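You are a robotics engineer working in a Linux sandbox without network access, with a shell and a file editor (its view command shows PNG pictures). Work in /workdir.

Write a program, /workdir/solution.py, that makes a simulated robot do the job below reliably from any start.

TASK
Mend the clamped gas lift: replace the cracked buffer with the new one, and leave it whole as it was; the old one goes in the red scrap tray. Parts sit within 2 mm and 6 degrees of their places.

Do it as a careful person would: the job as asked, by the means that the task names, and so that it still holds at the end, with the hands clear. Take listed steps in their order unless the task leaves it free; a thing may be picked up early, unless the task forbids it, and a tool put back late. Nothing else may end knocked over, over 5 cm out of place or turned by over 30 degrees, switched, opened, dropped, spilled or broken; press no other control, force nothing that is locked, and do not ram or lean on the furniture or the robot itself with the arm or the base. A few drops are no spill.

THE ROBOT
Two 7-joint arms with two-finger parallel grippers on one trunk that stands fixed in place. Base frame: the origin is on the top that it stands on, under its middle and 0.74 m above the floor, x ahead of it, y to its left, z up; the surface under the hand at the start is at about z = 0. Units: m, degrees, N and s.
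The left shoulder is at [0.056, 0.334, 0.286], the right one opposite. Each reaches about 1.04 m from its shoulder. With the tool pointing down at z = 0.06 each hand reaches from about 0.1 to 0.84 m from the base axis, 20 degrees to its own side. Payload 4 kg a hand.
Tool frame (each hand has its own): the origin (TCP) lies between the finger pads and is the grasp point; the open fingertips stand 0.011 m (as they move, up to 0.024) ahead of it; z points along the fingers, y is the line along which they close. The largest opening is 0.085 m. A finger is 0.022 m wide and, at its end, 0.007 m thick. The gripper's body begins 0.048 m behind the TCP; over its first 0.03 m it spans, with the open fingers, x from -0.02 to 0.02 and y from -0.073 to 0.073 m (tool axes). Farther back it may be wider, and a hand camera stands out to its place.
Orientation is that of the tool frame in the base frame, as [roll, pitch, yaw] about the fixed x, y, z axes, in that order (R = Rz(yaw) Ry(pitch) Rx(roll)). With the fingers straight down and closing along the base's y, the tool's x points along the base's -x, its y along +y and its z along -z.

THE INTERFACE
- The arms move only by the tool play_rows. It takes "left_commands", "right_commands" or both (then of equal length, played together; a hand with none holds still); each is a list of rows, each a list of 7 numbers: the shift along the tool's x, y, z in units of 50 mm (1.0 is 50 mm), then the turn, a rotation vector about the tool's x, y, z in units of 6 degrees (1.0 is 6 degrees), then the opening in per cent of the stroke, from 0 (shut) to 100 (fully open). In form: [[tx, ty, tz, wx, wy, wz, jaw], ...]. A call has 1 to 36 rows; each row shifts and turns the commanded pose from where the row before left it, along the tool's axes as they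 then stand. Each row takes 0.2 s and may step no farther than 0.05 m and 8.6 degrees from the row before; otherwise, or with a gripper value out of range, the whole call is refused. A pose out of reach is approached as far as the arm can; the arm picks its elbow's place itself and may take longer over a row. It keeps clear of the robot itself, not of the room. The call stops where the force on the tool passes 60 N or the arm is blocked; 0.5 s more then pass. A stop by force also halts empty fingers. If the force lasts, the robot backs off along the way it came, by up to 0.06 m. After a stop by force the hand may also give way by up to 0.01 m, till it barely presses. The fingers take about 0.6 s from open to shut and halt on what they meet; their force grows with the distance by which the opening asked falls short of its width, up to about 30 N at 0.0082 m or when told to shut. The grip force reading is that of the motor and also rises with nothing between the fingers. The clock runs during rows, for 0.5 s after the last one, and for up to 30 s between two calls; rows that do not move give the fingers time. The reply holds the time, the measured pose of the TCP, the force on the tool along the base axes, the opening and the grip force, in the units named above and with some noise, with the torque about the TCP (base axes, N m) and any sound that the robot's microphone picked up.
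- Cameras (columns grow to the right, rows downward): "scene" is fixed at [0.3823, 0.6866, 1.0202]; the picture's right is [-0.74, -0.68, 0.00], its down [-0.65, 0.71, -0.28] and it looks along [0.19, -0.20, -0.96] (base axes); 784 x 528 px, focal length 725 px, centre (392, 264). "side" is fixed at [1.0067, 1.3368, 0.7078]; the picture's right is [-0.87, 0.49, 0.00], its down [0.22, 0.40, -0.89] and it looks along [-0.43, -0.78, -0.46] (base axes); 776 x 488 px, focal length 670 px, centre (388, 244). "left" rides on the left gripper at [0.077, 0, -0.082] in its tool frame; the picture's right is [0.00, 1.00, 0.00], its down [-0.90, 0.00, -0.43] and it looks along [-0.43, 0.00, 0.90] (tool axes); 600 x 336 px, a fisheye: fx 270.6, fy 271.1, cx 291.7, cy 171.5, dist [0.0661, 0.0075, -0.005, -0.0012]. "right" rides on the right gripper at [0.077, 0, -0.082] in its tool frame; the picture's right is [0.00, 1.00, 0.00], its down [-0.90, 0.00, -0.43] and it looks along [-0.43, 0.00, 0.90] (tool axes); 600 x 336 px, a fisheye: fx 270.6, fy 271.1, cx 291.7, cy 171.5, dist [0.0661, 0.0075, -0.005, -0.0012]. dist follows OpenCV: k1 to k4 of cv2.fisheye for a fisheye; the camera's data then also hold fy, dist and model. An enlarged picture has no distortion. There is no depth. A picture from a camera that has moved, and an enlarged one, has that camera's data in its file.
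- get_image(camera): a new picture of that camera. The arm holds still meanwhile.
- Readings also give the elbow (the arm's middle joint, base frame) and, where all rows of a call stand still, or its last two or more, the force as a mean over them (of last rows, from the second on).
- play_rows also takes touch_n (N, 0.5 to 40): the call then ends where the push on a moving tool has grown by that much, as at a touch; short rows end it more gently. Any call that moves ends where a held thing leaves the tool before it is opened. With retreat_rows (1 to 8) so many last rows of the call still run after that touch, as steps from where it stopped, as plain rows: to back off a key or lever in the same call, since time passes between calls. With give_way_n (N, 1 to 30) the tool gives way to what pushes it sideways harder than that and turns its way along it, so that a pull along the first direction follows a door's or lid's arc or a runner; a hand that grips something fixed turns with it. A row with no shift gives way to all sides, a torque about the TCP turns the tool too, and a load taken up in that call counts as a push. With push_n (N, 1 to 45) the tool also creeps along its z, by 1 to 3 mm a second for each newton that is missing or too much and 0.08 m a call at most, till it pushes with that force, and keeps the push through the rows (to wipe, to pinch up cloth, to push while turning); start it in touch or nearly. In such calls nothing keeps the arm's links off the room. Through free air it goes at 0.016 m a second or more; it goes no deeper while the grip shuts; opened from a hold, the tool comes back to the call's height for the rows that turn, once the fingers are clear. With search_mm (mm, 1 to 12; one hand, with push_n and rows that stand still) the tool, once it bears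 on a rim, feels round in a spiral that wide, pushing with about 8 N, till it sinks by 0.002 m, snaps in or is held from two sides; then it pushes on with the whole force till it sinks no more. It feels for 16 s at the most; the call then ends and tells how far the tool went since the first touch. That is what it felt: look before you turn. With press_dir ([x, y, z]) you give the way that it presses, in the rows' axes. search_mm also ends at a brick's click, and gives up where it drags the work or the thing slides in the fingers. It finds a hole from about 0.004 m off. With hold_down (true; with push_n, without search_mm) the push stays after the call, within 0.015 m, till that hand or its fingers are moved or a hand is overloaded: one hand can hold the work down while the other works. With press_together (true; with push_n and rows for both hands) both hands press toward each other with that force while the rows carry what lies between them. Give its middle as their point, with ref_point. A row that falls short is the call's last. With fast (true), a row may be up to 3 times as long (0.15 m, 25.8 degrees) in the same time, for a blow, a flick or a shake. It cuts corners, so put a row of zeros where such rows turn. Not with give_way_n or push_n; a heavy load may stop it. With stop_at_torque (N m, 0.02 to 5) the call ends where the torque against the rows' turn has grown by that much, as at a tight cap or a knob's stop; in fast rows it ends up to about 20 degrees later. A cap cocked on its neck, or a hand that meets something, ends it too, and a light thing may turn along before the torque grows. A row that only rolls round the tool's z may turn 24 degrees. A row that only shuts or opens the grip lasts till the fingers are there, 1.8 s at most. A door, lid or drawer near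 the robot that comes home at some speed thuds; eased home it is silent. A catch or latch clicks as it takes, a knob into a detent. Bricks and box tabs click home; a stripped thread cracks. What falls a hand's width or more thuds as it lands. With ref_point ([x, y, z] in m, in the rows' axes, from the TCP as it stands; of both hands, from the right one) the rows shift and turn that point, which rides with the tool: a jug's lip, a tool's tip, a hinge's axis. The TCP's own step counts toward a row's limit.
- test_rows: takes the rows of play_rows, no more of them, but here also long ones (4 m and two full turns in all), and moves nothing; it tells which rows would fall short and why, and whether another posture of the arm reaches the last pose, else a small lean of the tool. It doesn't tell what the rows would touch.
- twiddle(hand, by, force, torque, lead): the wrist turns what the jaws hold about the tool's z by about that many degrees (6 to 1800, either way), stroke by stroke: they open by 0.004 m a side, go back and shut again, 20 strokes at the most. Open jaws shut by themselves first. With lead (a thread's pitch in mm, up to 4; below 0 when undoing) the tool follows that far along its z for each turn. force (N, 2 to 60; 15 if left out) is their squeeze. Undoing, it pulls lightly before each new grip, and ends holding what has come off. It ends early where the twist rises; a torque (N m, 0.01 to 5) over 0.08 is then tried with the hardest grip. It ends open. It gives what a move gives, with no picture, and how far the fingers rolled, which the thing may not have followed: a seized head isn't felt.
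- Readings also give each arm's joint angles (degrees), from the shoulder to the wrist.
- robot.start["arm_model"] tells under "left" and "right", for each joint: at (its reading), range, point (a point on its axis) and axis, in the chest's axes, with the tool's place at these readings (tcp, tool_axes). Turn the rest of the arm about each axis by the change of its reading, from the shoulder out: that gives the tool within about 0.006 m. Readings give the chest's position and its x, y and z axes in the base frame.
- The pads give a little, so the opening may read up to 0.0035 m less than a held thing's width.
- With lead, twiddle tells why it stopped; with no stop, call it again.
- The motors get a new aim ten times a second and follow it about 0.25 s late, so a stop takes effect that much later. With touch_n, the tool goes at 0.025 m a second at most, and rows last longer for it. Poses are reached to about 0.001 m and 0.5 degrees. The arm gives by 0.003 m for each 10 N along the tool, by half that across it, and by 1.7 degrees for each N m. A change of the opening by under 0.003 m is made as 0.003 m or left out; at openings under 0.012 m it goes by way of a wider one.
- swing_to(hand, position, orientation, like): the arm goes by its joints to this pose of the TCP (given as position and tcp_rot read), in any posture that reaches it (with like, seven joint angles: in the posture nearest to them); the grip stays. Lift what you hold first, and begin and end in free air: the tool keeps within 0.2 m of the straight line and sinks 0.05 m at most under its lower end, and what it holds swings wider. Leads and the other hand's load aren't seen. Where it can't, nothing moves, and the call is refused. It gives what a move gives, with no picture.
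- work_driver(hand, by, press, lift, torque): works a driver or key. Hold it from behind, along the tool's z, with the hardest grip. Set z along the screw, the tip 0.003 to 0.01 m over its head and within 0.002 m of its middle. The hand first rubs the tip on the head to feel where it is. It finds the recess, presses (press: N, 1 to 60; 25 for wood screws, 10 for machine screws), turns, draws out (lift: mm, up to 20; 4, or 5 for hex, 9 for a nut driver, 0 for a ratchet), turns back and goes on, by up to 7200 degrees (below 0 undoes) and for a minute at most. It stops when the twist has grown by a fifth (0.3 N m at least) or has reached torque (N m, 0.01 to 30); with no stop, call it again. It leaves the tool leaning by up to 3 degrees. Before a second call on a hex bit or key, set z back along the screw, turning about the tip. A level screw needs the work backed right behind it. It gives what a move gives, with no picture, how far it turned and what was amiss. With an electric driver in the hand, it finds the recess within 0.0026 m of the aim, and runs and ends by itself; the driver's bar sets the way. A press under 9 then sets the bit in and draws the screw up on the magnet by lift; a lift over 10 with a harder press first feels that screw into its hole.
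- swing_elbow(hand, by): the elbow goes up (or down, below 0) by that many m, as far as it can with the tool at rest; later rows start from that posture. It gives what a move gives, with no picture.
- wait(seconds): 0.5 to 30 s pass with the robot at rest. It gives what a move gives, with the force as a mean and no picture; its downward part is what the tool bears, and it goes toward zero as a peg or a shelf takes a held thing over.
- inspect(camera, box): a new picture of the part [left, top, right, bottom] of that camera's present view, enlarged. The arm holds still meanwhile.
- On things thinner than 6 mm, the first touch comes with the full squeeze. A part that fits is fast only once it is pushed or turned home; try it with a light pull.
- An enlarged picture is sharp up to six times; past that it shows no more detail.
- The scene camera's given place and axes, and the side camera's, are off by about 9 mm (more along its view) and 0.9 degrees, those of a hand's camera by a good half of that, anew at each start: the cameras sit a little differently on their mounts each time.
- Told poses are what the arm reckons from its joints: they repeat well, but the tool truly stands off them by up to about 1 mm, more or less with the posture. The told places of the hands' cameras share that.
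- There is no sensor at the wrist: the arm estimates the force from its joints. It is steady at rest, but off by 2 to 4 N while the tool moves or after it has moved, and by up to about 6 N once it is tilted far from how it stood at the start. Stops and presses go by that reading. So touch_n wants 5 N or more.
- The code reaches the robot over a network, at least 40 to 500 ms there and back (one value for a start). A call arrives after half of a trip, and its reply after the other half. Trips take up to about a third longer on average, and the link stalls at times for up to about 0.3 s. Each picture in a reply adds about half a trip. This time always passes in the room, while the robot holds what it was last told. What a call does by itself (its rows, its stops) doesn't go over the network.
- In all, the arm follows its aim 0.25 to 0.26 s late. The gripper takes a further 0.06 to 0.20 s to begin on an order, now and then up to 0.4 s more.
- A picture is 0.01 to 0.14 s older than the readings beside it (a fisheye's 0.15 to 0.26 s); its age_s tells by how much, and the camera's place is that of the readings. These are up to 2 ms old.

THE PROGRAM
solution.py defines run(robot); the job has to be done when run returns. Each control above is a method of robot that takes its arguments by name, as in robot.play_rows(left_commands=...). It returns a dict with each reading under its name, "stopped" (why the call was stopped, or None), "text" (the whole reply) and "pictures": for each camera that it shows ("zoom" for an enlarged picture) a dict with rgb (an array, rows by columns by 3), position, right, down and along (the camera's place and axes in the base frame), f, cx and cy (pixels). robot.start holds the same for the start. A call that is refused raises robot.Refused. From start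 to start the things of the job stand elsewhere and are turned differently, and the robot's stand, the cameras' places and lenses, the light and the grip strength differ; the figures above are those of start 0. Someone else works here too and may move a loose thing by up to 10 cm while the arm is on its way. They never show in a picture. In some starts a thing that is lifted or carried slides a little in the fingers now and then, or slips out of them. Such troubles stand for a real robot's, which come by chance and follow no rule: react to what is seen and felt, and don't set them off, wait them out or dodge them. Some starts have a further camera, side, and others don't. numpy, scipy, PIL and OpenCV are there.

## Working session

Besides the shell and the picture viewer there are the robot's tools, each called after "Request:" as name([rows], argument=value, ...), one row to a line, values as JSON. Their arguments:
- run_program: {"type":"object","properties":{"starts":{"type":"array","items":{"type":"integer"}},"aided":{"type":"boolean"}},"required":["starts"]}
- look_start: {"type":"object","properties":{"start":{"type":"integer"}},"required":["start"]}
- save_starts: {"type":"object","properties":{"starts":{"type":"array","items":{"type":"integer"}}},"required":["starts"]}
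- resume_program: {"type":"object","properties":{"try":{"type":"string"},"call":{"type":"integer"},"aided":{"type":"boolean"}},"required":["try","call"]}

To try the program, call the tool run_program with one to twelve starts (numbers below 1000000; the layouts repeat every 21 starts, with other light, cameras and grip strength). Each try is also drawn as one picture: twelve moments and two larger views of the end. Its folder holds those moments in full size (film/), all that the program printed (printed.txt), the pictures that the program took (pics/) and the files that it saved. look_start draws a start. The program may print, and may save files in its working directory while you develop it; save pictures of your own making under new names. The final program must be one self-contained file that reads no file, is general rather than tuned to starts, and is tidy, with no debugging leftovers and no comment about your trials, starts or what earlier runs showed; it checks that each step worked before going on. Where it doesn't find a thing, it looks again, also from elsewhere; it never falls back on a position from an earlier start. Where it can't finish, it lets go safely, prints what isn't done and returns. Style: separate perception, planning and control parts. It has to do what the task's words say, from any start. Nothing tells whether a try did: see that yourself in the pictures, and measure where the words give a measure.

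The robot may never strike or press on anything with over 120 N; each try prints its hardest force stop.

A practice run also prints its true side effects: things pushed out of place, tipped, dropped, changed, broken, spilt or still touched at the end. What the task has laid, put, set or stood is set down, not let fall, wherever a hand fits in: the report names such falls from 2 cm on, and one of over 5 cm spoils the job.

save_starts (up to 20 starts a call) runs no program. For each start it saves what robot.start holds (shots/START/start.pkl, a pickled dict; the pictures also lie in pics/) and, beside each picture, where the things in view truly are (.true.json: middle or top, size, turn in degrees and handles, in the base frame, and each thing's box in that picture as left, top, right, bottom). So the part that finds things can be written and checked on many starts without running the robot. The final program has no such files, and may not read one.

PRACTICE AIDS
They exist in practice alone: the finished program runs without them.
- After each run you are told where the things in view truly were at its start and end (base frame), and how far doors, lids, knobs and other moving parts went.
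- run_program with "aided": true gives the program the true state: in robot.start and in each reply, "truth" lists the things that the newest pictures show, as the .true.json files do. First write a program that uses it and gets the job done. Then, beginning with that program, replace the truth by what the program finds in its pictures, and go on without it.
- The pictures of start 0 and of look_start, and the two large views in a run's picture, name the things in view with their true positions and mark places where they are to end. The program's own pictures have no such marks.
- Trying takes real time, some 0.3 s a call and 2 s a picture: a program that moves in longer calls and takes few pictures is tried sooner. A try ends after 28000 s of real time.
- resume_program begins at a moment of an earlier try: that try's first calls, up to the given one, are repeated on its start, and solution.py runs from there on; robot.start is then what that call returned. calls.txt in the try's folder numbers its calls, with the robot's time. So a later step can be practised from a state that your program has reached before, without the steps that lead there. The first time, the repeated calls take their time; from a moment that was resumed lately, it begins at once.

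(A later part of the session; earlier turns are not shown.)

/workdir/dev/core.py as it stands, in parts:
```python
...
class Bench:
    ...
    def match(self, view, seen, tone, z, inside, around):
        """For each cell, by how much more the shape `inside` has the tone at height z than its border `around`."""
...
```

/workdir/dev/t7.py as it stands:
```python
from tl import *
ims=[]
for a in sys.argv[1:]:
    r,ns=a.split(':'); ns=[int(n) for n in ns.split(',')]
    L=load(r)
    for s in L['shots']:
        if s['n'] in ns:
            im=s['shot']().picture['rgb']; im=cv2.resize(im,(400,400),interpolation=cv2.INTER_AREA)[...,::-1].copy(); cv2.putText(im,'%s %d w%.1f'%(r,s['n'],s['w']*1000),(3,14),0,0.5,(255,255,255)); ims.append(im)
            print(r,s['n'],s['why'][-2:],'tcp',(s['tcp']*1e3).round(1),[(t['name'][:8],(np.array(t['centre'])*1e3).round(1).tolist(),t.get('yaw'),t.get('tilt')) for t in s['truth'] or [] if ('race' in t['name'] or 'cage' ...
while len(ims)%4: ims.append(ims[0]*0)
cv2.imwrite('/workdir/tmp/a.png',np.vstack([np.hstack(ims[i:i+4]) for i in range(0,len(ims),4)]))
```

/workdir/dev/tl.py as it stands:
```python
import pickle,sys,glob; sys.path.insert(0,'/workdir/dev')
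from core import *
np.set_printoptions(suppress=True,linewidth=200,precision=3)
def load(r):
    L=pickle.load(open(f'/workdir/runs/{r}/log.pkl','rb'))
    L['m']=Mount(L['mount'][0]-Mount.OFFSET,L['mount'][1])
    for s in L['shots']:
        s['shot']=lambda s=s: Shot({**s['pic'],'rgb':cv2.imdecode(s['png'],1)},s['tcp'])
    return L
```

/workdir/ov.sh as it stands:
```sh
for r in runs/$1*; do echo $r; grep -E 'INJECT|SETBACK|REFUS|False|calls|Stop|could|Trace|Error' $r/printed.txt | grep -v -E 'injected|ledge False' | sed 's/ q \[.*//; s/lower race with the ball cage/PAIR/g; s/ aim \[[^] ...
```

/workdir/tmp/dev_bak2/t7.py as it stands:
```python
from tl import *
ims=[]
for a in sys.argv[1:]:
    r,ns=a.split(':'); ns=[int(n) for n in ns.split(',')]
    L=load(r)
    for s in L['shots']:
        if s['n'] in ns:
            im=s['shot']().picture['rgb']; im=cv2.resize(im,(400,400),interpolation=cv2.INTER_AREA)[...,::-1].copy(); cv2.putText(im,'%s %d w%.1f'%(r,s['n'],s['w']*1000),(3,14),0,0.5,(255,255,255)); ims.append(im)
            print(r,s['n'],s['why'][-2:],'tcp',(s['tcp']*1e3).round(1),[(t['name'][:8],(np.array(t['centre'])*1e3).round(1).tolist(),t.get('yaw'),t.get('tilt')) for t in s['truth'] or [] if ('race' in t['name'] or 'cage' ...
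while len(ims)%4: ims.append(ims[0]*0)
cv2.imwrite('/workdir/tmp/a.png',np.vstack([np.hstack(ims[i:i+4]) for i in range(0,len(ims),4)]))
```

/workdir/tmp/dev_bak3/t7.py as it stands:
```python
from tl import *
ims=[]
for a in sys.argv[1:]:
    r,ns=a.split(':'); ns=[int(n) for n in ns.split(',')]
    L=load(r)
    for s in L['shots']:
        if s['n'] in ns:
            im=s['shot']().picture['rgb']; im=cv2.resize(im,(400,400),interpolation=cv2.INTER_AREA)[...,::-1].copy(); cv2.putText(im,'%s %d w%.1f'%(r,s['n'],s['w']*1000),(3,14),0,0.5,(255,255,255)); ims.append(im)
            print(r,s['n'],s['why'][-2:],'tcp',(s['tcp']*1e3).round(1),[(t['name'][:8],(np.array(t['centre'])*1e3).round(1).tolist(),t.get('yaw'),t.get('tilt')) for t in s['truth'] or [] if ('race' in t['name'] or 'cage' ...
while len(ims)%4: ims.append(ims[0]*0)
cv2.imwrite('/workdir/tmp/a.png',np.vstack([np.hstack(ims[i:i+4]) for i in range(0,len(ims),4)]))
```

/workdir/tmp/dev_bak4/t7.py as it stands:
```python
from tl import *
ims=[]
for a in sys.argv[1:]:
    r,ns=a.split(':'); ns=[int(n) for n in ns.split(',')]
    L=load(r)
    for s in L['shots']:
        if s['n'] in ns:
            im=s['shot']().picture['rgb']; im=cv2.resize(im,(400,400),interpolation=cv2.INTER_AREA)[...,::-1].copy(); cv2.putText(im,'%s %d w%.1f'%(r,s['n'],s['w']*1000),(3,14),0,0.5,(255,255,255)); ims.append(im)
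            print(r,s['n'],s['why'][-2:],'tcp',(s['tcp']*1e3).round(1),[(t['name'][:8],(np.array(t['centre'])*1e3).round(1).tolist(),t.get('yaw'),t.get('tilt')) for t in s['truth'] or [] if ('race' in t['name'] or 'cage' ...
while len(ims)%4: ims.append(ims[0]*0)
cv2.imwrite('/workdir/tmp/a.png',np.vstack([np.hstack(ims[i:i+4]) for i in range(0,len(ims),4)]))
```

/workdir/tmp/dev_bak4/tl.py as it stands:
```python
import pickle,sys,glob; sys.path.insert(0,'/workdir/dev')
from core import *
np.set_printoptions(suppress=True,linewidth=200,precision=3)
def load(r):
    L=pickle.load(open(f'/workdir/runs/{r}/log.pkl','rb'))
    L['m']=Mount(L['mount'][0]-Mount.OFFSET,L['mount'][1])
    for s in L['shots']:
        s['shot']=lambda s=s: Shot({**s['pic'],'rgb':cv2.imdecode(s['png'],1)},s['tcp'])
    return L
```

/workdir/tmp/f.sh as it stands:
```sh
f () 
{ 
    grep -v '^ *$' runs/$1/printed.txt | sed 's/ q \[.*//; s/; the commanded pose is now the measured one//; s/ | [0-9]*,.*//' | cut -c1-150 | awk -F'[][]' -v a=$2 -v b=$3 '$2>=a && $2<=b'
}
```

```bash
cd /workdir; sh ov.sh 061; grep -v '^ *$' runs/061_start116/printed.txt | tail -16 | cut -c1-260; . tmp/f.sh; f 061_start119 95 260
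```

```text
runs/061_start112
calls 315 pics 64 cpu 16 real 687
runs/061_start113
[164]   seat new buffer False [1.8 0. ] 0.58;
[164] SETBACK in put_on : the new buffer isn't on its seat p [660.1 494.4 206.7] w 0.0851
calls 302 pics 64 cpu 18 real 604
runs/061_start114
calls 303 pics 63 cpu 16 real 624
runs/061_start115
calls 301 pics 63 cpu 16 real 663
runs/061_start116
[65] SETBACK in check_grasp : the sleeve doesn't lie as it should in the fingers p [707.2 508.9 282.2] w 0.0491
[66] SETBACK in check_grasp : the sleeve doesn't lie as it should in the fingers p [707.2 508.9 282.2] w 0.0491
[67] SETBACK in check_grasp : the sleeve doesn't lie as it should in the fingers p [707.2 508.9 282.2] w 0.0491
[68] SETBACK in check_grasp : the sleeve doesn't lie as it should in the fingers p [707.2 508.9 282.2] w 0.0491
[69] SETBACK in check_grasp : the sleeve doesn't lie as it should in the fingers p [707.2 508.9 282.2] w 0.0491
[70] SETBACK in check_grasp : the sleeve doesn't lie as it should in the fingers p [707.2 508.9 282.2] w 0.0491
Stopped: sleeve: the sleeve doesn't lie as it should in the fingers. Not done: take off the sleeve; take off the upper race; take off the cage and the lower race; put the
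[71] SETBACK in check_grasp : the sleeve doesn't lie as it should in the fingers p [707.2 508.9 282.2] w 0.0491
The hand could not be withdrawn: the sleeve doesn't lie as it should in the fingers.
calls 71 pics 21 cpu 41 real 253
runs/061_start117
calls 309 pics 64 cpu 17 real 726
runs/061_start118
[92] SETBACK in move : it left the fingers p [707.  508.8 180.1] w 0.02
[288] SETBACK in put_on : the cap has turned in the fingers p [707.1 509.4 206. ] w 0.0176
calls 334 pics 69 cpu 17 real 716
runs/061_start119
[95] SETBACK in move : it left the fingers p [629.9 597.  207.6] w 0.0187
Stopped: the cage without its race wasn't found. Not done: fit the lower race and the cage; fit the upper race; fit the sleeve; fit the copper washer; fit the cap; press 
calls 393 pics 226 cpu 71 real 663
runs/061_start120
calls 298 pics 63 cpu 16 real 683
runs/061_start121
calls 310 pics 64 cpu 18 real 688
runs/061_start122
[154] SETBACK in move : it left the fingers p [662.  542.  205.6] w 0.0
calls 318 pics 67 cpu 17 real 687
runs/061_start123
calls 315 pics 67 cpu 17 real 655
[67] SETBACK in check_grasp : the sleeve doesn't lie as it should in the fingers p [707.2 508.9 282.2] aim [706.8 509.  283.2] w 0.0491 q [ -15   42    9   51  -14   74 -150]
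[67] RECOVER sleeve
[68]   grasp [ 27.    0.  102.7] -> [ 25.4   0.  102.4] lean 15.0->13.1 score 0.27 w 49.1
[68] SETBACK in check_grasp : the sleeve doesn't lie as it should in the fingers p [707.2 508.9 282.2] aim [706.8 509.  283.2] w 0.0491 q [ -15   42    9   51  -14   74 -150]
[68] RECOVER sleeve
[69]   grasp [ 27.    0.  102.7] -> [ 25.1   0.  104.4] lean 15.0->12.7 score 0.27 w 49.1
[69] SETBACK in check_grasp : the sleeve doesn't lie as it should in the fingers p [707.2 508.9 282.2] aim [706.8 509.  283.2] w 0.0491 q [ -15   42    9   51  -14   74 -150]
[69] RECOVER sleeve
[70]   grasp [ 27.    0.  102.7] -> [  6.6   0.  114.7] lean 15.0->0.5 score 0.33 w 49.1
[70] SETBACK in check_grasp : the sleeve doesn't lie as it should in the fingers p [707.2 508.9 282.2] aim [706.8 509.  283.2] w 0.0491 q [ -15   42    9   51  -14   74 -150]
Stopped: sleeve: the sleeve doesn't lie as it should in the fingers. Not done: take off the sleeve; take off the upper race; take off the cage and the lower race; put the cracked buffer in the scrap tray; take the washer off the new buffer; fit the new buffer;
[70] RECOVER sleeve
[71]   grasp [ 27.    0.  102.7] -> [  3.8   0.  114.4] lean 15.0->-1.0 score 0.33 w 49.1
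[71] SETBACK in check_grasp : the sleeve doesn't lie as it should in the fingers p [707.2 508.9 282.2] aim [706.8 509.  283.2] w 0.0491 q [ -15   42    9   51  -14   74 -150]
The hand could not be withdrawn: the sleeve doesn't lie as it should in the fingers.
calls 71 pics 21 cpu 41 real 253
[95]    ! play_rows heard: thud stopped in row 5 (left hand): the held thing left the tool p [629.9 597.  207.6] F [-0.2, -0.3, 0.2] w 0.0187
[95] SETBACK in move : it left the fingers p [629.9 597.  207.6] aim [629.9 597.  207.6] w 0.0187
[95] RECOVER lower race with the ball cage
[96]    ! play_rows heard: thud, thud p [630.  596.9 207.6] F [-0.2, -0.4, 0.1] w 0.0347
[99]   seen lower race with the ball cage [629.9 597.    0.9] -> None [0.14, 0.15, 0.3] [0.14, -0.13, -1.59] | yaw -16 lean 0 room 12
[100]   seen lower race with the ball cage [712.4 694.6   0.9] -> None [0.14, 0.11, 0.14] [0.31, -0.47, -0.05]
[101]   seen lower race with the ball cage [734.4 670.6   0.9] -> None [0.13, 0.09, 0.13] [0.32, -0.52, -0.1] | yaw -16 lean 0 room 12
[102]   seen lower race with the ball cage [732.4 714.6   0.9] -> None [0.1, 0.13, 0.18] [0.34, -0.5, -0.39] | yaw -16 lean 0 room 12
[103]   seen lower race with the ball cage [580.4 520.6 115.8] -> None [0.29, 0.17, 0.3] [0.65, -0.67, -0.56] |  / 580,520:0.52 672,668:0.34 656,656:0
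[104]   seen lower race with the ball cage [672.4 668.6 115.8] -> None [0.14, 0.13, 0.17] [0.32, -0.48, -0.12] | yaw -16 lean 0 room 12
[105]   seen lower race with the ball cage [656.4 656.6 115.8] -> None [0.14, 0.09, 0.14] [0.31, -0.48, -0.01] | yaw -16 lean 0 room 12
[108]   seen lower race with the ball cage [629.9 597.    0.9] -> None [0.24, 0.21, 0.39] [0.12, -0.13, -1.57] | yaw -16 lean 0 room 12
[109]   seen lower race with the ball cage [788.4 618.6   0.9] -> None [0.11, 0.1, 0.13] [0.3, -0.48, -0.05]
[110]   seen lower race with the ball cage [712.4 694.6   0.9] -> None [0.14, 0.12, 0.14] [0.31, -0.48, -0.0] | yaw -16 lean 0 room 12
[111]   seen lower race with the ball cage [748.4 728.6   0.9] -> None [0.16, 0.11, 0.21] [0.3, -0.45, -0.01] | yaw -16 lean 0 room 12
[112]   seen lower race with the ball cage [588.4 512.6 115.8] -> None [0.3, 0.26, 0.31] [0.65, -0.66, -0.63] |  / 588,512:0.56 690,680:0.33 672,662:0
[113]   seen lower race with the ball cage [672.4 662.6 115.8] -> None [0.15, 0.12, 0.15] [0.31, -0.48, -0.04] | yaw -16 lean 0 room 12
[114]   seen lower race with the ball cage [690.4 680.6 115.8] -> None [0.16, 0.11, 0.16] [0.34, -0.51, -0.18] | yaw -16 lean 0 room 12
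[117]   seen lower race with the ball cage [592.4 468.6   0.9] -> None [0.3, 0.25, 0.42] [0.65, -0.66, -0.56]
[118]   seen lower race with the ball cage [620.4 388.6   0.9] -> None [0.34, 0.19, 0.38] [0.14, -0.21, 0.05] | yaw -16 lean 0 room 12
[119]   seen lower race with the ball cage [558.4 504.6 115.8] -> None [0.3, 0.25, 0.31] [0.65, -0.66, -0.53] |  / 558,504:0.61 642,654:0.41 658,670:0
[120]   seen lower race with the ball cage [642.4 654.6 115.8] -> None [0.15, 0.15, 0.14] [0.3, -0.46, -0.0] | yaw -16 lean 0 room 12
[121]   seen lower race with the ball cage [658.4 670.6 115.8] -> None [0.19, 0.13, 0.22] [0.31, -0.47, -0.08] | yaw -16 lean 0 room 12
[124]   seen lower race with the ball cage [712.4 692.6   0.9] -> None [0.16, 0.13, 0.16] [0.31, -0.46, -0.02]
[125]   seen lower race with the ball cage [748.4 728.6   0.9] -> None [0.15, 0.14, 0.21] [0.3, -0.46, 0.01] | yaw -16 lean 0 room 12
[126]   seen lower race with the ball cage [536.4 346.6   0.9] -> None [0.21, 0.27, 0.21] [0.47, -0.14, -2.04] | yaw -16 lean 0 room 12
[127]   seen lower race with the ball cage [604.4 486.6 115.8] -> None [0.23, 0.17, 0.43] [0.63, -0.59, -0.63] |  / 604,486:0.42 702,644:0.33 686,628:
[128]   seen lower race with the ball cage [702.4 644.6 115.8] -> None [0.14, 0.13, 0.21] [0.32, -0.47, -0.06] | yaw -16 lean 0 room 12
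[129]   seen lower race with the ball cage [686.4 628.6 115.8] -> None [0.15, 0.13, 0.15] [0.31, -0.46, -0.02] | yaw -16 lean 0 room 12
[132]   seen lower race with the ball cage [712.4 692.6   0.9] -> None [0.16, 0.15, 0.16] [0.31, -0.48, -0.05]
[133]   seen lower race with the ball cage [748.4 728.6   0.9] -> None [0.19, 0.15, 0.23] [0.3, -0.45, 0.03] | yaw -16 lean 0 room 12
[134]   seen lower race with the ball cage [592.4 468.6   0.9] -> None [0.28, 0.31, 0.48] [0.66, -0.65, -0.67] | yaw -16 lean 0 room 12
[135]   seen lower race with the ball cage [564.4 472.6 115.8] -> None [0.28, 0.31, 0.48] [0.65, -0.65, -0.61] |  / 564,472:0.58 672,652:0.31 652,632:
[136]   seen lower race with the ball cage [652.4 632.6 115.8] -> None [0.17, 0.15, 0.17] [0.31, -0.47, -0.04] | yaw -16 lean 0 room 12
[137]   seen lower race with the ball cage [672.4 652.6 115.8] -> None [0.19, 0.14, 0.23] [0.3, -0.46, -0.11] | yaw -16 lean 0 room 12
[140]   seen lower race with the ball cage [590.4 468.6   0.9] -> None [0.29, 0.34, 0.39] [0.65, -0.67, -0.61]
[141]   seen lower race with the ball cage [528.4 462.6 115.8] -> None [0.29, 0.34, 0.42] [0.66, -0.67, -0.61] |  / 528,462:0.70 632,638:0.32 618,622:
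[142]   seen lower race with the ball cage [632.4 638.6 115.8] -> None [0.22, 0.16, 0.24] [0.33, -0.5, -0.3] | yaw -16 lean 0 room 12
[143]   seen lower race with the ball cage [618.4 622.6 115.8] -> None [0.18, 0.17, 0.19] [0.3, -0.45, -0.13] | yaw -16 lean 0 room 12
[146]   seen lower race with the ball cage [712.4 698.6   0.9] -> None [0.11, 0.11, 0.12] [0.29, -0.38, 0.07]
[147]   seen lower race with the ball cage [748.4 734.6   0.9] -> None [0.11, 0.12, 0.15] [0.29, -0.41, -0.08] | yaw -16 lean 0 room 12
[148]   seen lower race with the ball cage [840.4 568.6   0.9] -> None [0.09, 0.1, 0.09] [0.32, -0.49, -0.22] | yaw -16 lean 0 room 12
[149]   seen lower race with the ball cage [660.4 482.6 115.8] -> None [0.3, 0.15, 0.38] [0.57, -0.52, -0.19] |  / 660,482:0.49 760,640:0.29 744,624:0
[150]   seen lower race with the ball cage [760.4 640.6 115.8] -> None [0.17, 0.12, 0.23] [0.34, -0.49, -0.41] | yaw -16 lean 0 room 12
[151]   seen lower race with the ball cage [744.4 624.6 115.8] -> None [0.12, 0.12, 0.12] [0.29, -0.38, 0.06] | yaw -16 lean 0 room 12
[154]   seen lower race with the ball cage [720.4 552.6   0.9] -> None [0.2, 0.17, 0.2] [0.02, -0.25, -0.49]
[155]   seen lower race with the ball cage [714.4 696.6   0.9] -> None [0.15, 0.14, 0.16] [0.3, -0.45, -0.04] | yaw -16 lean 0 room 12
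[156]   seen lower race with the ball cage [750.4 732.6   0.9] -> None [0.17, 0.18, 0.21] [0.3, -0.45, -0.03] | yaw -16 lean 0 room 12
[157]   seen lower race with the ball cage [610.4 468.6 115.8] -> None [0.25, 0.27, 0.48] [0.6, -0.55, -0.41] |  / 610,468:0.53 720,648:0.30 700,628:0
[158]   seen lower race with the ball cage [700.4 628.6 115.8] -> None [0.16, 0.15, 0.16] [0.31, -0.45, -0.02] | yaw -16 lean 0 room 12
[159]   seen lower race with the ball cage [720.4 648.6 115.8] -> None [0.17, 0.17, 0.26] [0.32, -0.48, -0.22] | yaw -16 lean 0 room 12
[162]   seen lower race with the ball cage [592.4 472.6   0.9] -> None [0.26, 0.3, 0.41] [0.64, -0.6, -0.72]
[163]   seen lower race with the ball cage [574.4 458.6 115.8] -> None [0.26, 0.3, 0.41] [0.64, -0.61, -0.7] |  / 574,458:0.38
[166]   seen lower race with the ball cage [782.4 626.6   0.9] -> None [0.09, 0.08, 0.09] [0.31, -0.48, -0.03]
[167]   seen lower race with the ball cage [874.4 534.6   0.9] -> None [0.15, 0.13, 0.17] [0.3, -0.46, -0.11] | yaw -16 lean 0 room 12
[168]   seen lower race with the ball cage [910.4 568.6   0.9] -> None [0.12, 0.14, 0.12] [0.33, -0.5, -0.26] | yaw -16 lean 0 room 12
[169]   seen lower race with the ball cage [634.4 512.6 115.8] -> None [0.26, 0.2, 0.37] [0.63, -0.58, -0.58] |  / 634,512:0.53 832,576:0.35 816,560:0
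[170]   seen lower race with the ball cage [688.4 530.6 115.8] -> None [0.13, 0.13, 0.18] [0.04, -0.23, -0.62] | yaw -16 lean 0 room 12
[171]   seen lower race with the ball cage [816.4 560.6 115.8] -> None [0.13, 0.13, 0.14] [0.33, -0.5, -0.26] | yaw -16 lean 0 room 12
[174]   seen lower race with the ball cage [802.4 602.6   0.9] -> None [0.13, 0.12, 0.13] [0.3, -0.47, -0.05]
[175]   seen lower race with the ball cage [870.4 534.6   0.9] -> None [0.2, 0.17, 0.2] [0.3, -0.46, -0.14] | yaw -16 lean 0 room 12
[176]   seen lower race with the ball cage [906.4 568.6   0.9] -> None [0.17, 0.19, 0.26] [0.36, -0.53, -0.4] | yaw -16 lean 0 room 12
[177]   seen lower race with the ball cage [588.4 492.6 115.8] -> None [0.27, 0.28, 0.47] [0.65, -0.64, -0.65] |  / 588,492:0.54 808,564:0.33 788,544:
[178]   seen lower race with the ball cage [744.4 586.6 115.8] -> None [0.12, 0.12, 0.13] [0.31, -0.48, -0.11] | yaw -16 lean 0 room 12
[179]   seen lower race with the ball cage [788.4 544.6 115.8] -> None [0.19, 0.16, 0.2] [0.29, -0.46, -0.12] | yaw -16 lean 0 room 12
[182]   seen lower race with the ball cage [590.4 470.6   0.9] -> None [0.31, 0.31, 0.32] [0.66, -0.66, -0.69]
[183]   seen lower race with the ball cage [908.4 568.6   0.9] -> None [0.22, 0.23, 0.31] [0.36, -0.52, -0.48] | yaw -16 lean 0 room 12
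[184]   seen lower race with the ball cage [618.4 392.6   0.9] -> None [0.38, 0.23, 0.47] [0.15, -0.21, -0.03] | yaw -16 lean 0 room 12
[185]   seen lower race with the ball cage [552.4 484.6 115.8] -> None [0.31, 0.32, 0.48] [0.66, -0.66, -0.6] |  / 552,484:0.64 770,554:0.31 572,428:0
[186]   seen lower race with the ball cage [770.4 554.6 115.8] -> None [0.29, 0.23, 0.29] [0.36, -0.52, -0.54] | yaw -16 lean 0 room 12
[187]   seen lower race with the ball cage [572.4 428.6 115.8] -> None [0.38, 0.23, 0.47] [0.15, -0.21, 0.02] | yaw -16 lean 0 room 12
[189]   seat lower race with the  no [-1.1 -0.4] 0.15; lower race no [-2.1 -0.5] 0.28; ball cage without it no [-2.   0.3] 0.26; cracked buffer ok [1.
[193] grip cracked buffer w 23.5 ask 0.0 g 35.0 z 144.1 settle [ 0.4 -0.1  0.1]/2
[196]   tray [476.4 344.6   0.9] 40 0.69
[201]   set [476.4 344.6   4.9] yaw -36 lean 0 room 12
[204]   tray [476.4 344.6   0.9] 50 0.66
[205]   intray True [476.6 343.6   4.9] 0.56
[208]   seen copper washer [591.3 470.3  16.2] -> [591.9 470.6  16.2] [0.42, 0.69] [0.65, -0.64, -0.66] | yaw -36 lean 0 room 12
[211]   seen copper washer [591.9 470.6  16.2] -> [591.7 470.2  16.2] [0.43, 0.69] [0.65, -0.64, -0.65] | yaw -36 lean 0 room 12
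[214]   seen copper washer [591.7 470.2  16.2] -> [592.  470.8  16.2] [0.24, 0.67] [0.66, -0.68, -0.69] | yaw -8 lean 0 room 12
[217] grip copper washer w 27.5 ask 23.2 g 20.5 z 34.5 settle 
[222]   seen cracked buffer [476.4 344.6   4.9] -> [477.1 343.3   4.9] [0.55] [0.33, -0.31, -0.71] | yaw -8 lean 0 room 12
[227]   set [477.1 343.3  20.2] yaw -28 lean 0 room 12
[231]   seen new buffer [591.7 470.2   0.9] -> [591.4 470.1   0.9] [0.65] [0.3, -1.32, 0.05] | yaw -28 lean 0 room 12
[234]   seen new buffer [591.4 470.1   0.9] -> [591.1 470.7   0.9] [0.63] [0.3, -1.36, -0.03] | yaw -8 lean 0 room 12
[237] grip new buffer w 19.0 ask 0.0 g 34.5 z 30.1 settle 
[241]   grasp [-0.2 -0.  27.7] -> [ 0.6  0.  27.7] lean 0.0->0.0 score 0.52 w 19.0
[245]   ledge True -4.6 F [-0.5, 0.1, 1.5] settle [-0.2 -0.1 -0.2]/2
[247]   ledge False 1.0 F [-3.2, -0.1, 9.1] settle 
[250]   grasp [ 0.6  0.  27.7] -> [ 0.6  0.  27.7] lean 0.0->0.3 score 0.53 w 23.1
[254]   ledge True -4.8 F [-0.4, 0.2, 2.1] settle [-0.2  0.1 -0.5]/2
[257]   seated dz [-0.5  0.1  1.3] F [-1.7, 0.5, 6.0]
```

```bash
cd /workdir; . tmp/f.sh; f 061_start119 70 95;  f 061_start116 55 66; cd dev; python3 t7.py 061_start116:65 061_start119:99,108,106 | cut -c1-200; for r in ../runs/061*; do grep -A1 'grip sleeve' $r/printed.txt | grep grasp | head -1; done
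```

```text
[72]   set [616.4 590.6   0.9] yaw 3 lean 15 room 12
[77] grip upper race w 24.8 ask 20.8 g 16.9 z 161.2 settle [ 0.1 -0.   0.3]/2
[79]   seat ball cage ok [0.6 0.1] 0.46;
[83]   seen cap [622.4 392.6   0.9] -> [618.6 393.3   0.9] [0.67] [0.94, -0.17, -0.99] | yaw 3 lean 15 room 12
[88]   set [618.6 393.3  15.7] yaw -16 lean 0 room 12
[93] grip lower race with the ball cage w 24.8 ask 20.8 g 16.7 z 153.9 settle [-0.4  0.3  0.4]/2
[95]    ! play_rows heard: thud stopped in row 5 (left hand): the held thing left the tool p [629.9 597.  207.6] F [-0.2, -0.3, 0.2] w 0.0187
[95] SETBACK in move : it left the fingers p [629.9 597.  207.6] aim [629.9 597.  207.6] w 0.0187
[95] RECOVER lower race with the ball cage
[58]   set [563.2 376.8  15.3] yaw -17 lean 0 room 12
[63] grip sleeve w 49.5 ask 0.0 g 35.2 z 143.2 settle [ 0.  -0.3 -0.1]/2
[65]   grasp [ 27.    0.  102.7] -> [ 27.8   0.  104.3] lean 15.0->14.6 score 0.25 w 49.1
[65] SETBACK in check_grasp : the sleeve doesn't lie as it should in the fingers p [707.2 508.9 282.2] aim [706.8 509.  283.2] w 0.0491
[65] RECOVER sleeve
[66]   grasp [ 27.    0.  102.7] -> [ 28.2   0.  104.4] lean 15.0->15.0 score 0.25 w 49.1
[66] SETBACK in check_grasp : the sleeve doesn't lie as it should in the fingers p [707.2 508.9 282.2] aim [706.8 509.  283.2] w 0.0491
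[66] RECOVER sleeve
061_start116 65 ['check_grasp', 'close_look'] tcp [707.2 508.9 282.2] []
061_start119 99 ['recognise', 'close_look'] tcp [643.  603.3 206.5] [('bearing ', [633.0, 599.0, 111.0], -126.0, 0)]
061_start119 108 ['recognise', 'close_look'] tcp [663.6 604.9 259.3] [('bearing ', [633.0, 599.0, 111.0], -126.0, 0)]
[65]   grasp [ 27.    0.  102.7] -> [ 26.6  -0.  103. ] lean 15.0->15.0 score 0.60 w 49.7
[65]   grasp [ 27.    0.  102.7] -> [ 27.4  -0.  102.4] lean 15.0->14.7 score 0.59 w 49.5
[65]   grasp [ 27.    0.  102.7] -> [ 28.   0. 103.] lean 15.0->16.0 score 0.64 w 49.6
[65]   grasp [ 27.    0.  102.7] -> [ 26.8   0.  102.6] lean 15.0->15.4 score 0.59 w 49.6
[65]   grasp [ 27.    0.  102.7] -> [ 27.8   0.  104.3] lean 15.0->14.6 score 0.25 w 49.1
[65]   grasp [ 27.    0.  102.7] -> [ 27.4   0.  102.9] lean 15.0->15.0 score 0.57 w 49.2
[65]   grasp [ 27.    0.  102.7] -> [ 27.2  -0.  103.2] lean 15.0->15.0 score 0.62 w 49.6
[67]   grasp [ 27.    0.  102.7] -> [ 26.7   0.  103.5] lean 15.0->15.3 score 0.60 w 49.6
[65]   grasp [ 27.    0.  102.7] -> [ 27.7   0.  102.4] lean 15.0->15.7 score 0.60 w 49.6
[65]   grasp [ 27.    0.  102.7] -> [ 27.4  -0.  102.1] lean 15.0->15.7 score 0.58 w 49.6
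[67]   grasp [ 27.    0.  102.7] -> [ 27.   -0.  102.8] lean 15.0->15.3 score 0.59 w 49.7
[69]   grasp [ 27.    0.  102.7] -> [ 26.9  -0.  102.9] lean 15.0->15.4 score 0.59 w 49.7
```

View /workdir/tmp/a.png

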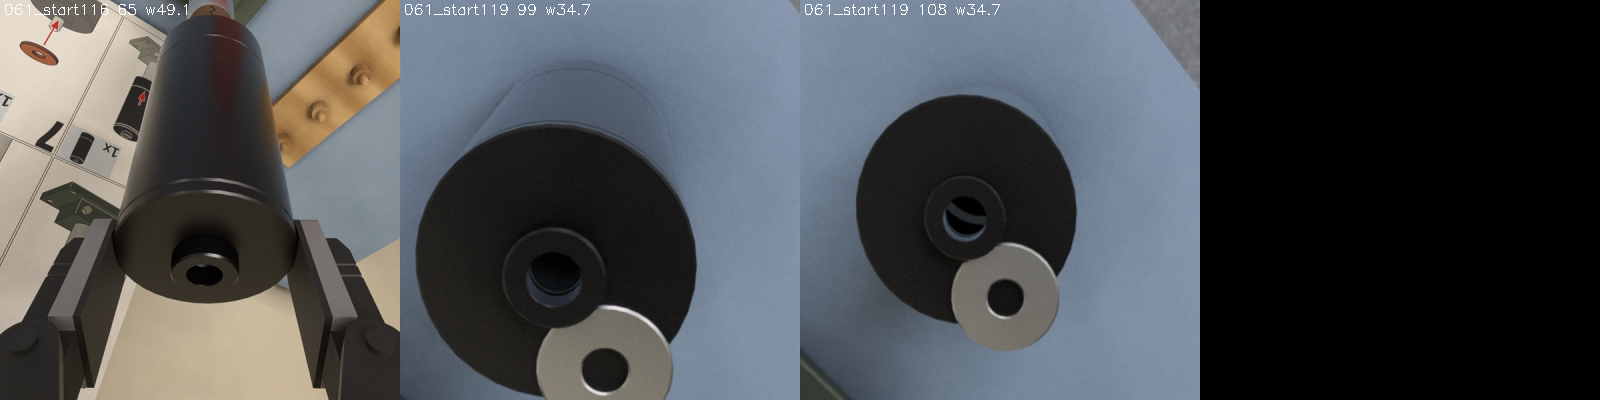

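```bash
cd /workdir; cat > tmp/slips.py <<'E'
import glob,re,sys,os
import numpy as np
from collections import Counter
grips=Counter(); rows=[]
for d in sorted(glob.glob('runs/0*_start*')):
    n=int(os.path.basename(d)[:3])
    if n<int(sys.argv[1]) or not os.path.exists(d+'/printed.txt'): continue
    T=open(d+'/printed.txt').read()
    if 'PLAN' in T: continue
    calls={}
    for l in open(d+'/calls.txt'):
        w=l.split()
        try: calls[int(w[0])]=float(w[1])
        except: pass
    held=None
    for l in T.splitlines():
        m=re.match(r'\[(\d+)\] grip (.*?) w ([\d.]+) .* z ([\d.]+) settle (.*)',l)
        if m: held=m.group(2)[-12:]; g=int(m.group(1)); gz=m.group(4); ph='off' if m.group(5).strip() else 'fetch'; grips[held,ph]+=1; gw=m.group(3)
        m=re.match(r'\[(\d+)\] SETBACK in \w+ : it left the fingers p (\[.*?\])',l)
        if m and held: c=int(m.group(1)); print(d[5:],'LOST',held,ph,'gripz',gz,'w',gw,'call +%d'%(c-g),m.group(2))
        m=re.match(r'\[(\d+)\]\s+grasp \[(.*?)\] -> \[(.*?)\] lean ([-\d.]+)->([-\d.]+) score ([\d.]+) w ([\d.]+)',l)
        if m:
            a,b=[np.array(m.group(i).split(),float) for i in (2,3)]
            if np.linalg.norm(a-b)>2.5 or abs(float(m.group(4))-float(m.group(5)))>5 or float(m.group(6))<0.36: print(d[5:],'   slid',held,ph,'call +%d'%(int(m.group(1))-g),(b-a).round(1),m.group(4),m.group(5),m.group(6),m.group(7))
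print(grips)
E
python3 tmp/slips.py 52 | cut -c1-400
```

```text
060_start111 LOST he ball cage off gripz 152.2 w 25.0 call +1 [707.9 508.5 191.1]
061_start115    slid sleeve fetch call +4 [-3.   0.   1.9] 15.0 14.7 0.51 49.6
061_start116    slid sleeve off call +2 [0.8 0.  1.6] 15.0 14.6 0.25 49.1
061_start116    slid sleeve off call +3 [1.2 0.  1.7] 15.0 15.0 0.25 49.1
061_start116    slid sleeve off call +4 [-1.7  0.   0.5] 15.0 13.1 0.27 49.1
061_start116    slid sleeve off call +5 [-1.6  0.  -0.3] 15.0 13.1 0.27 49.1
061_start116    slid sleeve off call +6 [-1.9  0.   1.7] 15.0 12.7 0.27 49.1
061_start116    slid sleeve off call +7 [-20.4   0.   12. ] 15.0 0.5 0.33 49.1
061_start116    slid sleeve off call +8 [-23.2   0.   11.7] 15.0 -1.0 0.33 49.1
061_start118 LOST he ball cage off gripz 152.3 w 24.8 call +1 [707.  508.8 180.1]
061_start119 LOST he ball cage off gripz 153.9 w 24.8 call +2 [629.9 597.  207.6]
061_start122 LOST new buffer fetch gripz 28.7 w 17.9 call +3 [662.  542.  205.6]
Counter({('opper washer', 'fetch'): 45, ('he ball cage', 'off'): 25, ('cap', 'off'): 24, ('opper washer', 'off'): 24, ('sleeve', 'off'): 24, ('new buffer', 'fetch'): 24, ('upper race', 'off'): 23, ('acked buffer', 'off'): 23, ('he ball cage', 'fetch'): 22, ('upper race', 'fetch'): 22, ('sleeve', 'fetch'): 22, ('cap', 'fetch'): 22})
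```

```bash
cd /workdir; ls runs | sed 's/_start/ /' | awk '{a[$1]=a[$1]" "$2} END{for(k in a) print k":"a[k]}' | sort | tail -22; du -sh runs; df -h /workdir | tail -1; grep -l "left the tool\|left the fingers" runs/*/printed.txt | head -40; sed -n 88,97p runs/061_start119/calls.txt;  sed -n 88,94p runs/061_start118/calls.txt
```

```text
040: 5
041: 5
042: 5
043: 15
044: 5
045: 15
046: 5
047: 15
048: 15 16 18 5 6 7
049: 0 13 15 16 17 18 19 2 3 5 6 7
050: 15
051: 15
052: 15
053: 2
054: 15
055: 1 15 17 4 5 6
056: 6
057: 1
058: 1
059: 1 17 4 5 6 8
060: 100 101 102 103 105 106 107 108 109 110 111 112
061: 112 113 114 115 116 117 118 119 120 121 122 123
3.4G	runs
/dev/vda        252G  5.1G   77G   7% /
runs/005_start0/printed.txt
runs/020_start0/printed.txt
runs/025_start3/printed.txt
runs/025_start5/printed.txt
runs/025_start6/printed.txt
runs/026_start6/printed.txt
runs/027_start6/printed.txt
runs/028_start2/printed.txt
runs/030_start1/printed.txt
runs/030_start4/printed.txt
runs/030_start7/printed.txt
runs/030_start8/printed.txt
runs/031_start10/printed.txt
runs/031_start11/printed.txt
runs/031_start12/printed.txt
runs/031_start13/printed.txt
runs/031_start16/printed.txt
runs/031_start17/printed.txt
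runs/031_start18/printed.txt
runs/031_start19/printed.txt
runs/031_start6/printed.txt
runs/032_start18/printed.txt
runs/041_start5/printed.txt
runs/048_start15/printed.txt
runs/049_start15/printed.txt
runs/049_start17/printed.txt
runs/052_start15/printed.txt
runs/055_start1/printed.txt
runs/055_start15/printed.txt
runs/055_start4/printed.txt
runs/055_start6/printed.txt
runs/058_start1/printed.txt
runs/059_start1/printed.txt
runs/060_start111/printed.txt
runs/061_start118/printed.txt
runs/061_start119/printed.txt
runs/061_start122/printed.txt
88 148.5 s play_rows
89 150.6 s play_rows
90 153.1 s play_rows
91 155.3 s play_rows
92 156.7 s play_rows
93 158.6 s play_rows
94 161.1 s play_rows
95 162.5 s play_rows
96 163.9 s play_rows
97 165.1 s play_rows
88 168.6 s play_rows
89 170.9 s play_rows
90 172.4 s play_rows
91 174.6 s play_rows
92 176.1 s play_rows
93 177.8 s play_rows
94 178.9 s play_rows
```

```bash
cd /workdir; for r in runs/04[89]* runs/05[0-8]* runs/06[01]*; do grep -B3 -h "left the tool" $r/printed.txt | grep -E "grip|left the tool" | sed "s/ q \[.*//; s/settle.*//; s/play_rows//; s/(left hand): the held thing left the tool//; s/lower race with the ball cage/PAIR/" | tr '\n' ' ' | cut -c1-330 | sed "s|^|${r#runs/} |"; echo; done | grep -v '^$'; cd dev; python3 t7.py 061_start118:79,$(grep -o '^\[[0-9]*\]   seat lower' ../runs/061_start118/printed.txt | head -1 | tr -dc 0-9),288 061_start119:79 | cut -c1-250
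```

```text
048_start15 [191] grip upper race w 23.3 ask 20.8 g 18.2 z 24.7  [194]    !  heard: thud stopped in row 5 ; the commanded pose is now the measured one p [626.1 483.2 205.5] F [-0.1, -0.1, 0.1] w 0.0207 
049_start15 [176] grip PAIR w 24.8 ask 20.8 g 18.5 z 139.2  [179]    !  heard: thud stopped in row 7 ; the commanded pose is now the measured one p [613.5 436.6 206.7] F [0.3, -0.9, -0.5] w 0.02 
049_start17 [193] grip PAIR w 24.5 ask 20.8 g 17.5 z 138.3  [194]    !  stopped in row 4 ; the commanded pose is now the measured one p [425.8 295.5 158.3] F [-0.1, 0.3, -2.0] w 0.0205 
052_start15 [2]    !  heard: thud stopped in row 1 ; the commanded pose is now the measured one p [422.6 296.5 178.4] F [2.2, 0.0, -0.8] w 0.0207 
055_start1 [33] grip cap w 17.7 ask 0.0 g 36.4 z 182.2  [42]    !  stopped in row 4 ; the commanded pose is now the measured one p [573.4 545.6  45.6] F [0.2, 1.4, 2.7] w 0.0 [101] grip PAIR w 24.8 ask 20.8 g 17.7 z 153.4  [107]    !  heard: thud stopped in row 1 ; the commanded pose is now the measured one p [495.6 265.8 173. ] F [1.4, 1.
055_start15 [78] grip upper race w 24.8 ask 20.8 g 18.1 z 162.7  [79]    !  stopped in row 4 ; the commanded pose is now the measured one p [707.7 507.9 184.5] F [1.1, 0.4, -1.7] w 0.0192 
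055_start4 [245]    !  stopped in row 6 ; the commanded pose is now the measured one p [563.1 457.   24.8] F [0.0, 0.7, 1.2] w 0.0221 
055_start6 [146] grip new buffer w 17.9 ask 0.0 g 30.7 z 27.7  [148]    !  heard: thud stopped in row 4 ; the commanded pose is now the measured one p [645.  654.3 207.1] F [-0.6, -0.1, 0.5] w 0.0 
058_start1 grip w 0.0231 [('bear', [0.0, -0.4, -20.1], -135.0, 0), ('ball', [0.0, -0.4, -16.1], -135.0, 0)] 23.1 23.1 23.1 23.1 23.1 23.1 23.1 23.1 23.1 23.1 23.1 [53]    !  heard: thud stopped in row 5 ; the commanded pose is now the measured one p [619.7 441.7 206.9] F [0.7, -0.4, 0.1] w 0.0207 
060_start111 [91] grip PAIR w 25.0 ask 20.8 g 19.4 z 152.2  [92]    !  stopped in row 8 ; the commanded pose is now the measured one p [707.9 508.5 191.1] F [-0.9, 0.1, 0.0] w 0.0208 
061_start118 [91] grip PAIR w 24.8 ask 20.8 g 19.2 z 152.3  [92]    !  stopped in row 6 ; the commanded pose is now the measured one p [707.  508.8 180.1] F [0.6, -0.8, 0.6] w 0.02 
061_start119 [93] grip PAIR w 24.8 ask 20.8 g 16.7 z 153.9  [95]    !  heard: thud stopped in row 5 ; the commanded pose is now the measured one p [629.9 597.  207.6] F [-0.2, -0.3, 0.2] w 0.0187 
061_start122 [151] grip new buffer w 17.9 ask 0.0 g 29.9 z 28.7  [154]    !  heard: thud stopped in row 9 ; the commanded pose is now the measured one p [662.  542.  205.6] F [0.8, 0.8, -0.5] w 0.0 
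061_start118 96 ['fits_on_seats', 'close_look'] tcp [657.8 496.2 207.1] [('bearing ', [708.0, 508.0, 133.0], -133.0, 0), ('ball cag', [708.0, 508.0, 137.0], -133.0, 0)]
061_start118 288 ['check_grasp', 'close_look'] tcp [707.1 509.4 206. ] []
061_start119 79 ['fits_on_seats', 'close_look'] tcp [708.3 508.3 182.2] [('bearing ', [708.0, 508.0, 133.0], -134.0, 0), ('ball cag', [708.0, 508.0, 137.0], -134.0, 0), ('bearing ', [708.0, 508.0, 161.0], -134.0, 0)]
```

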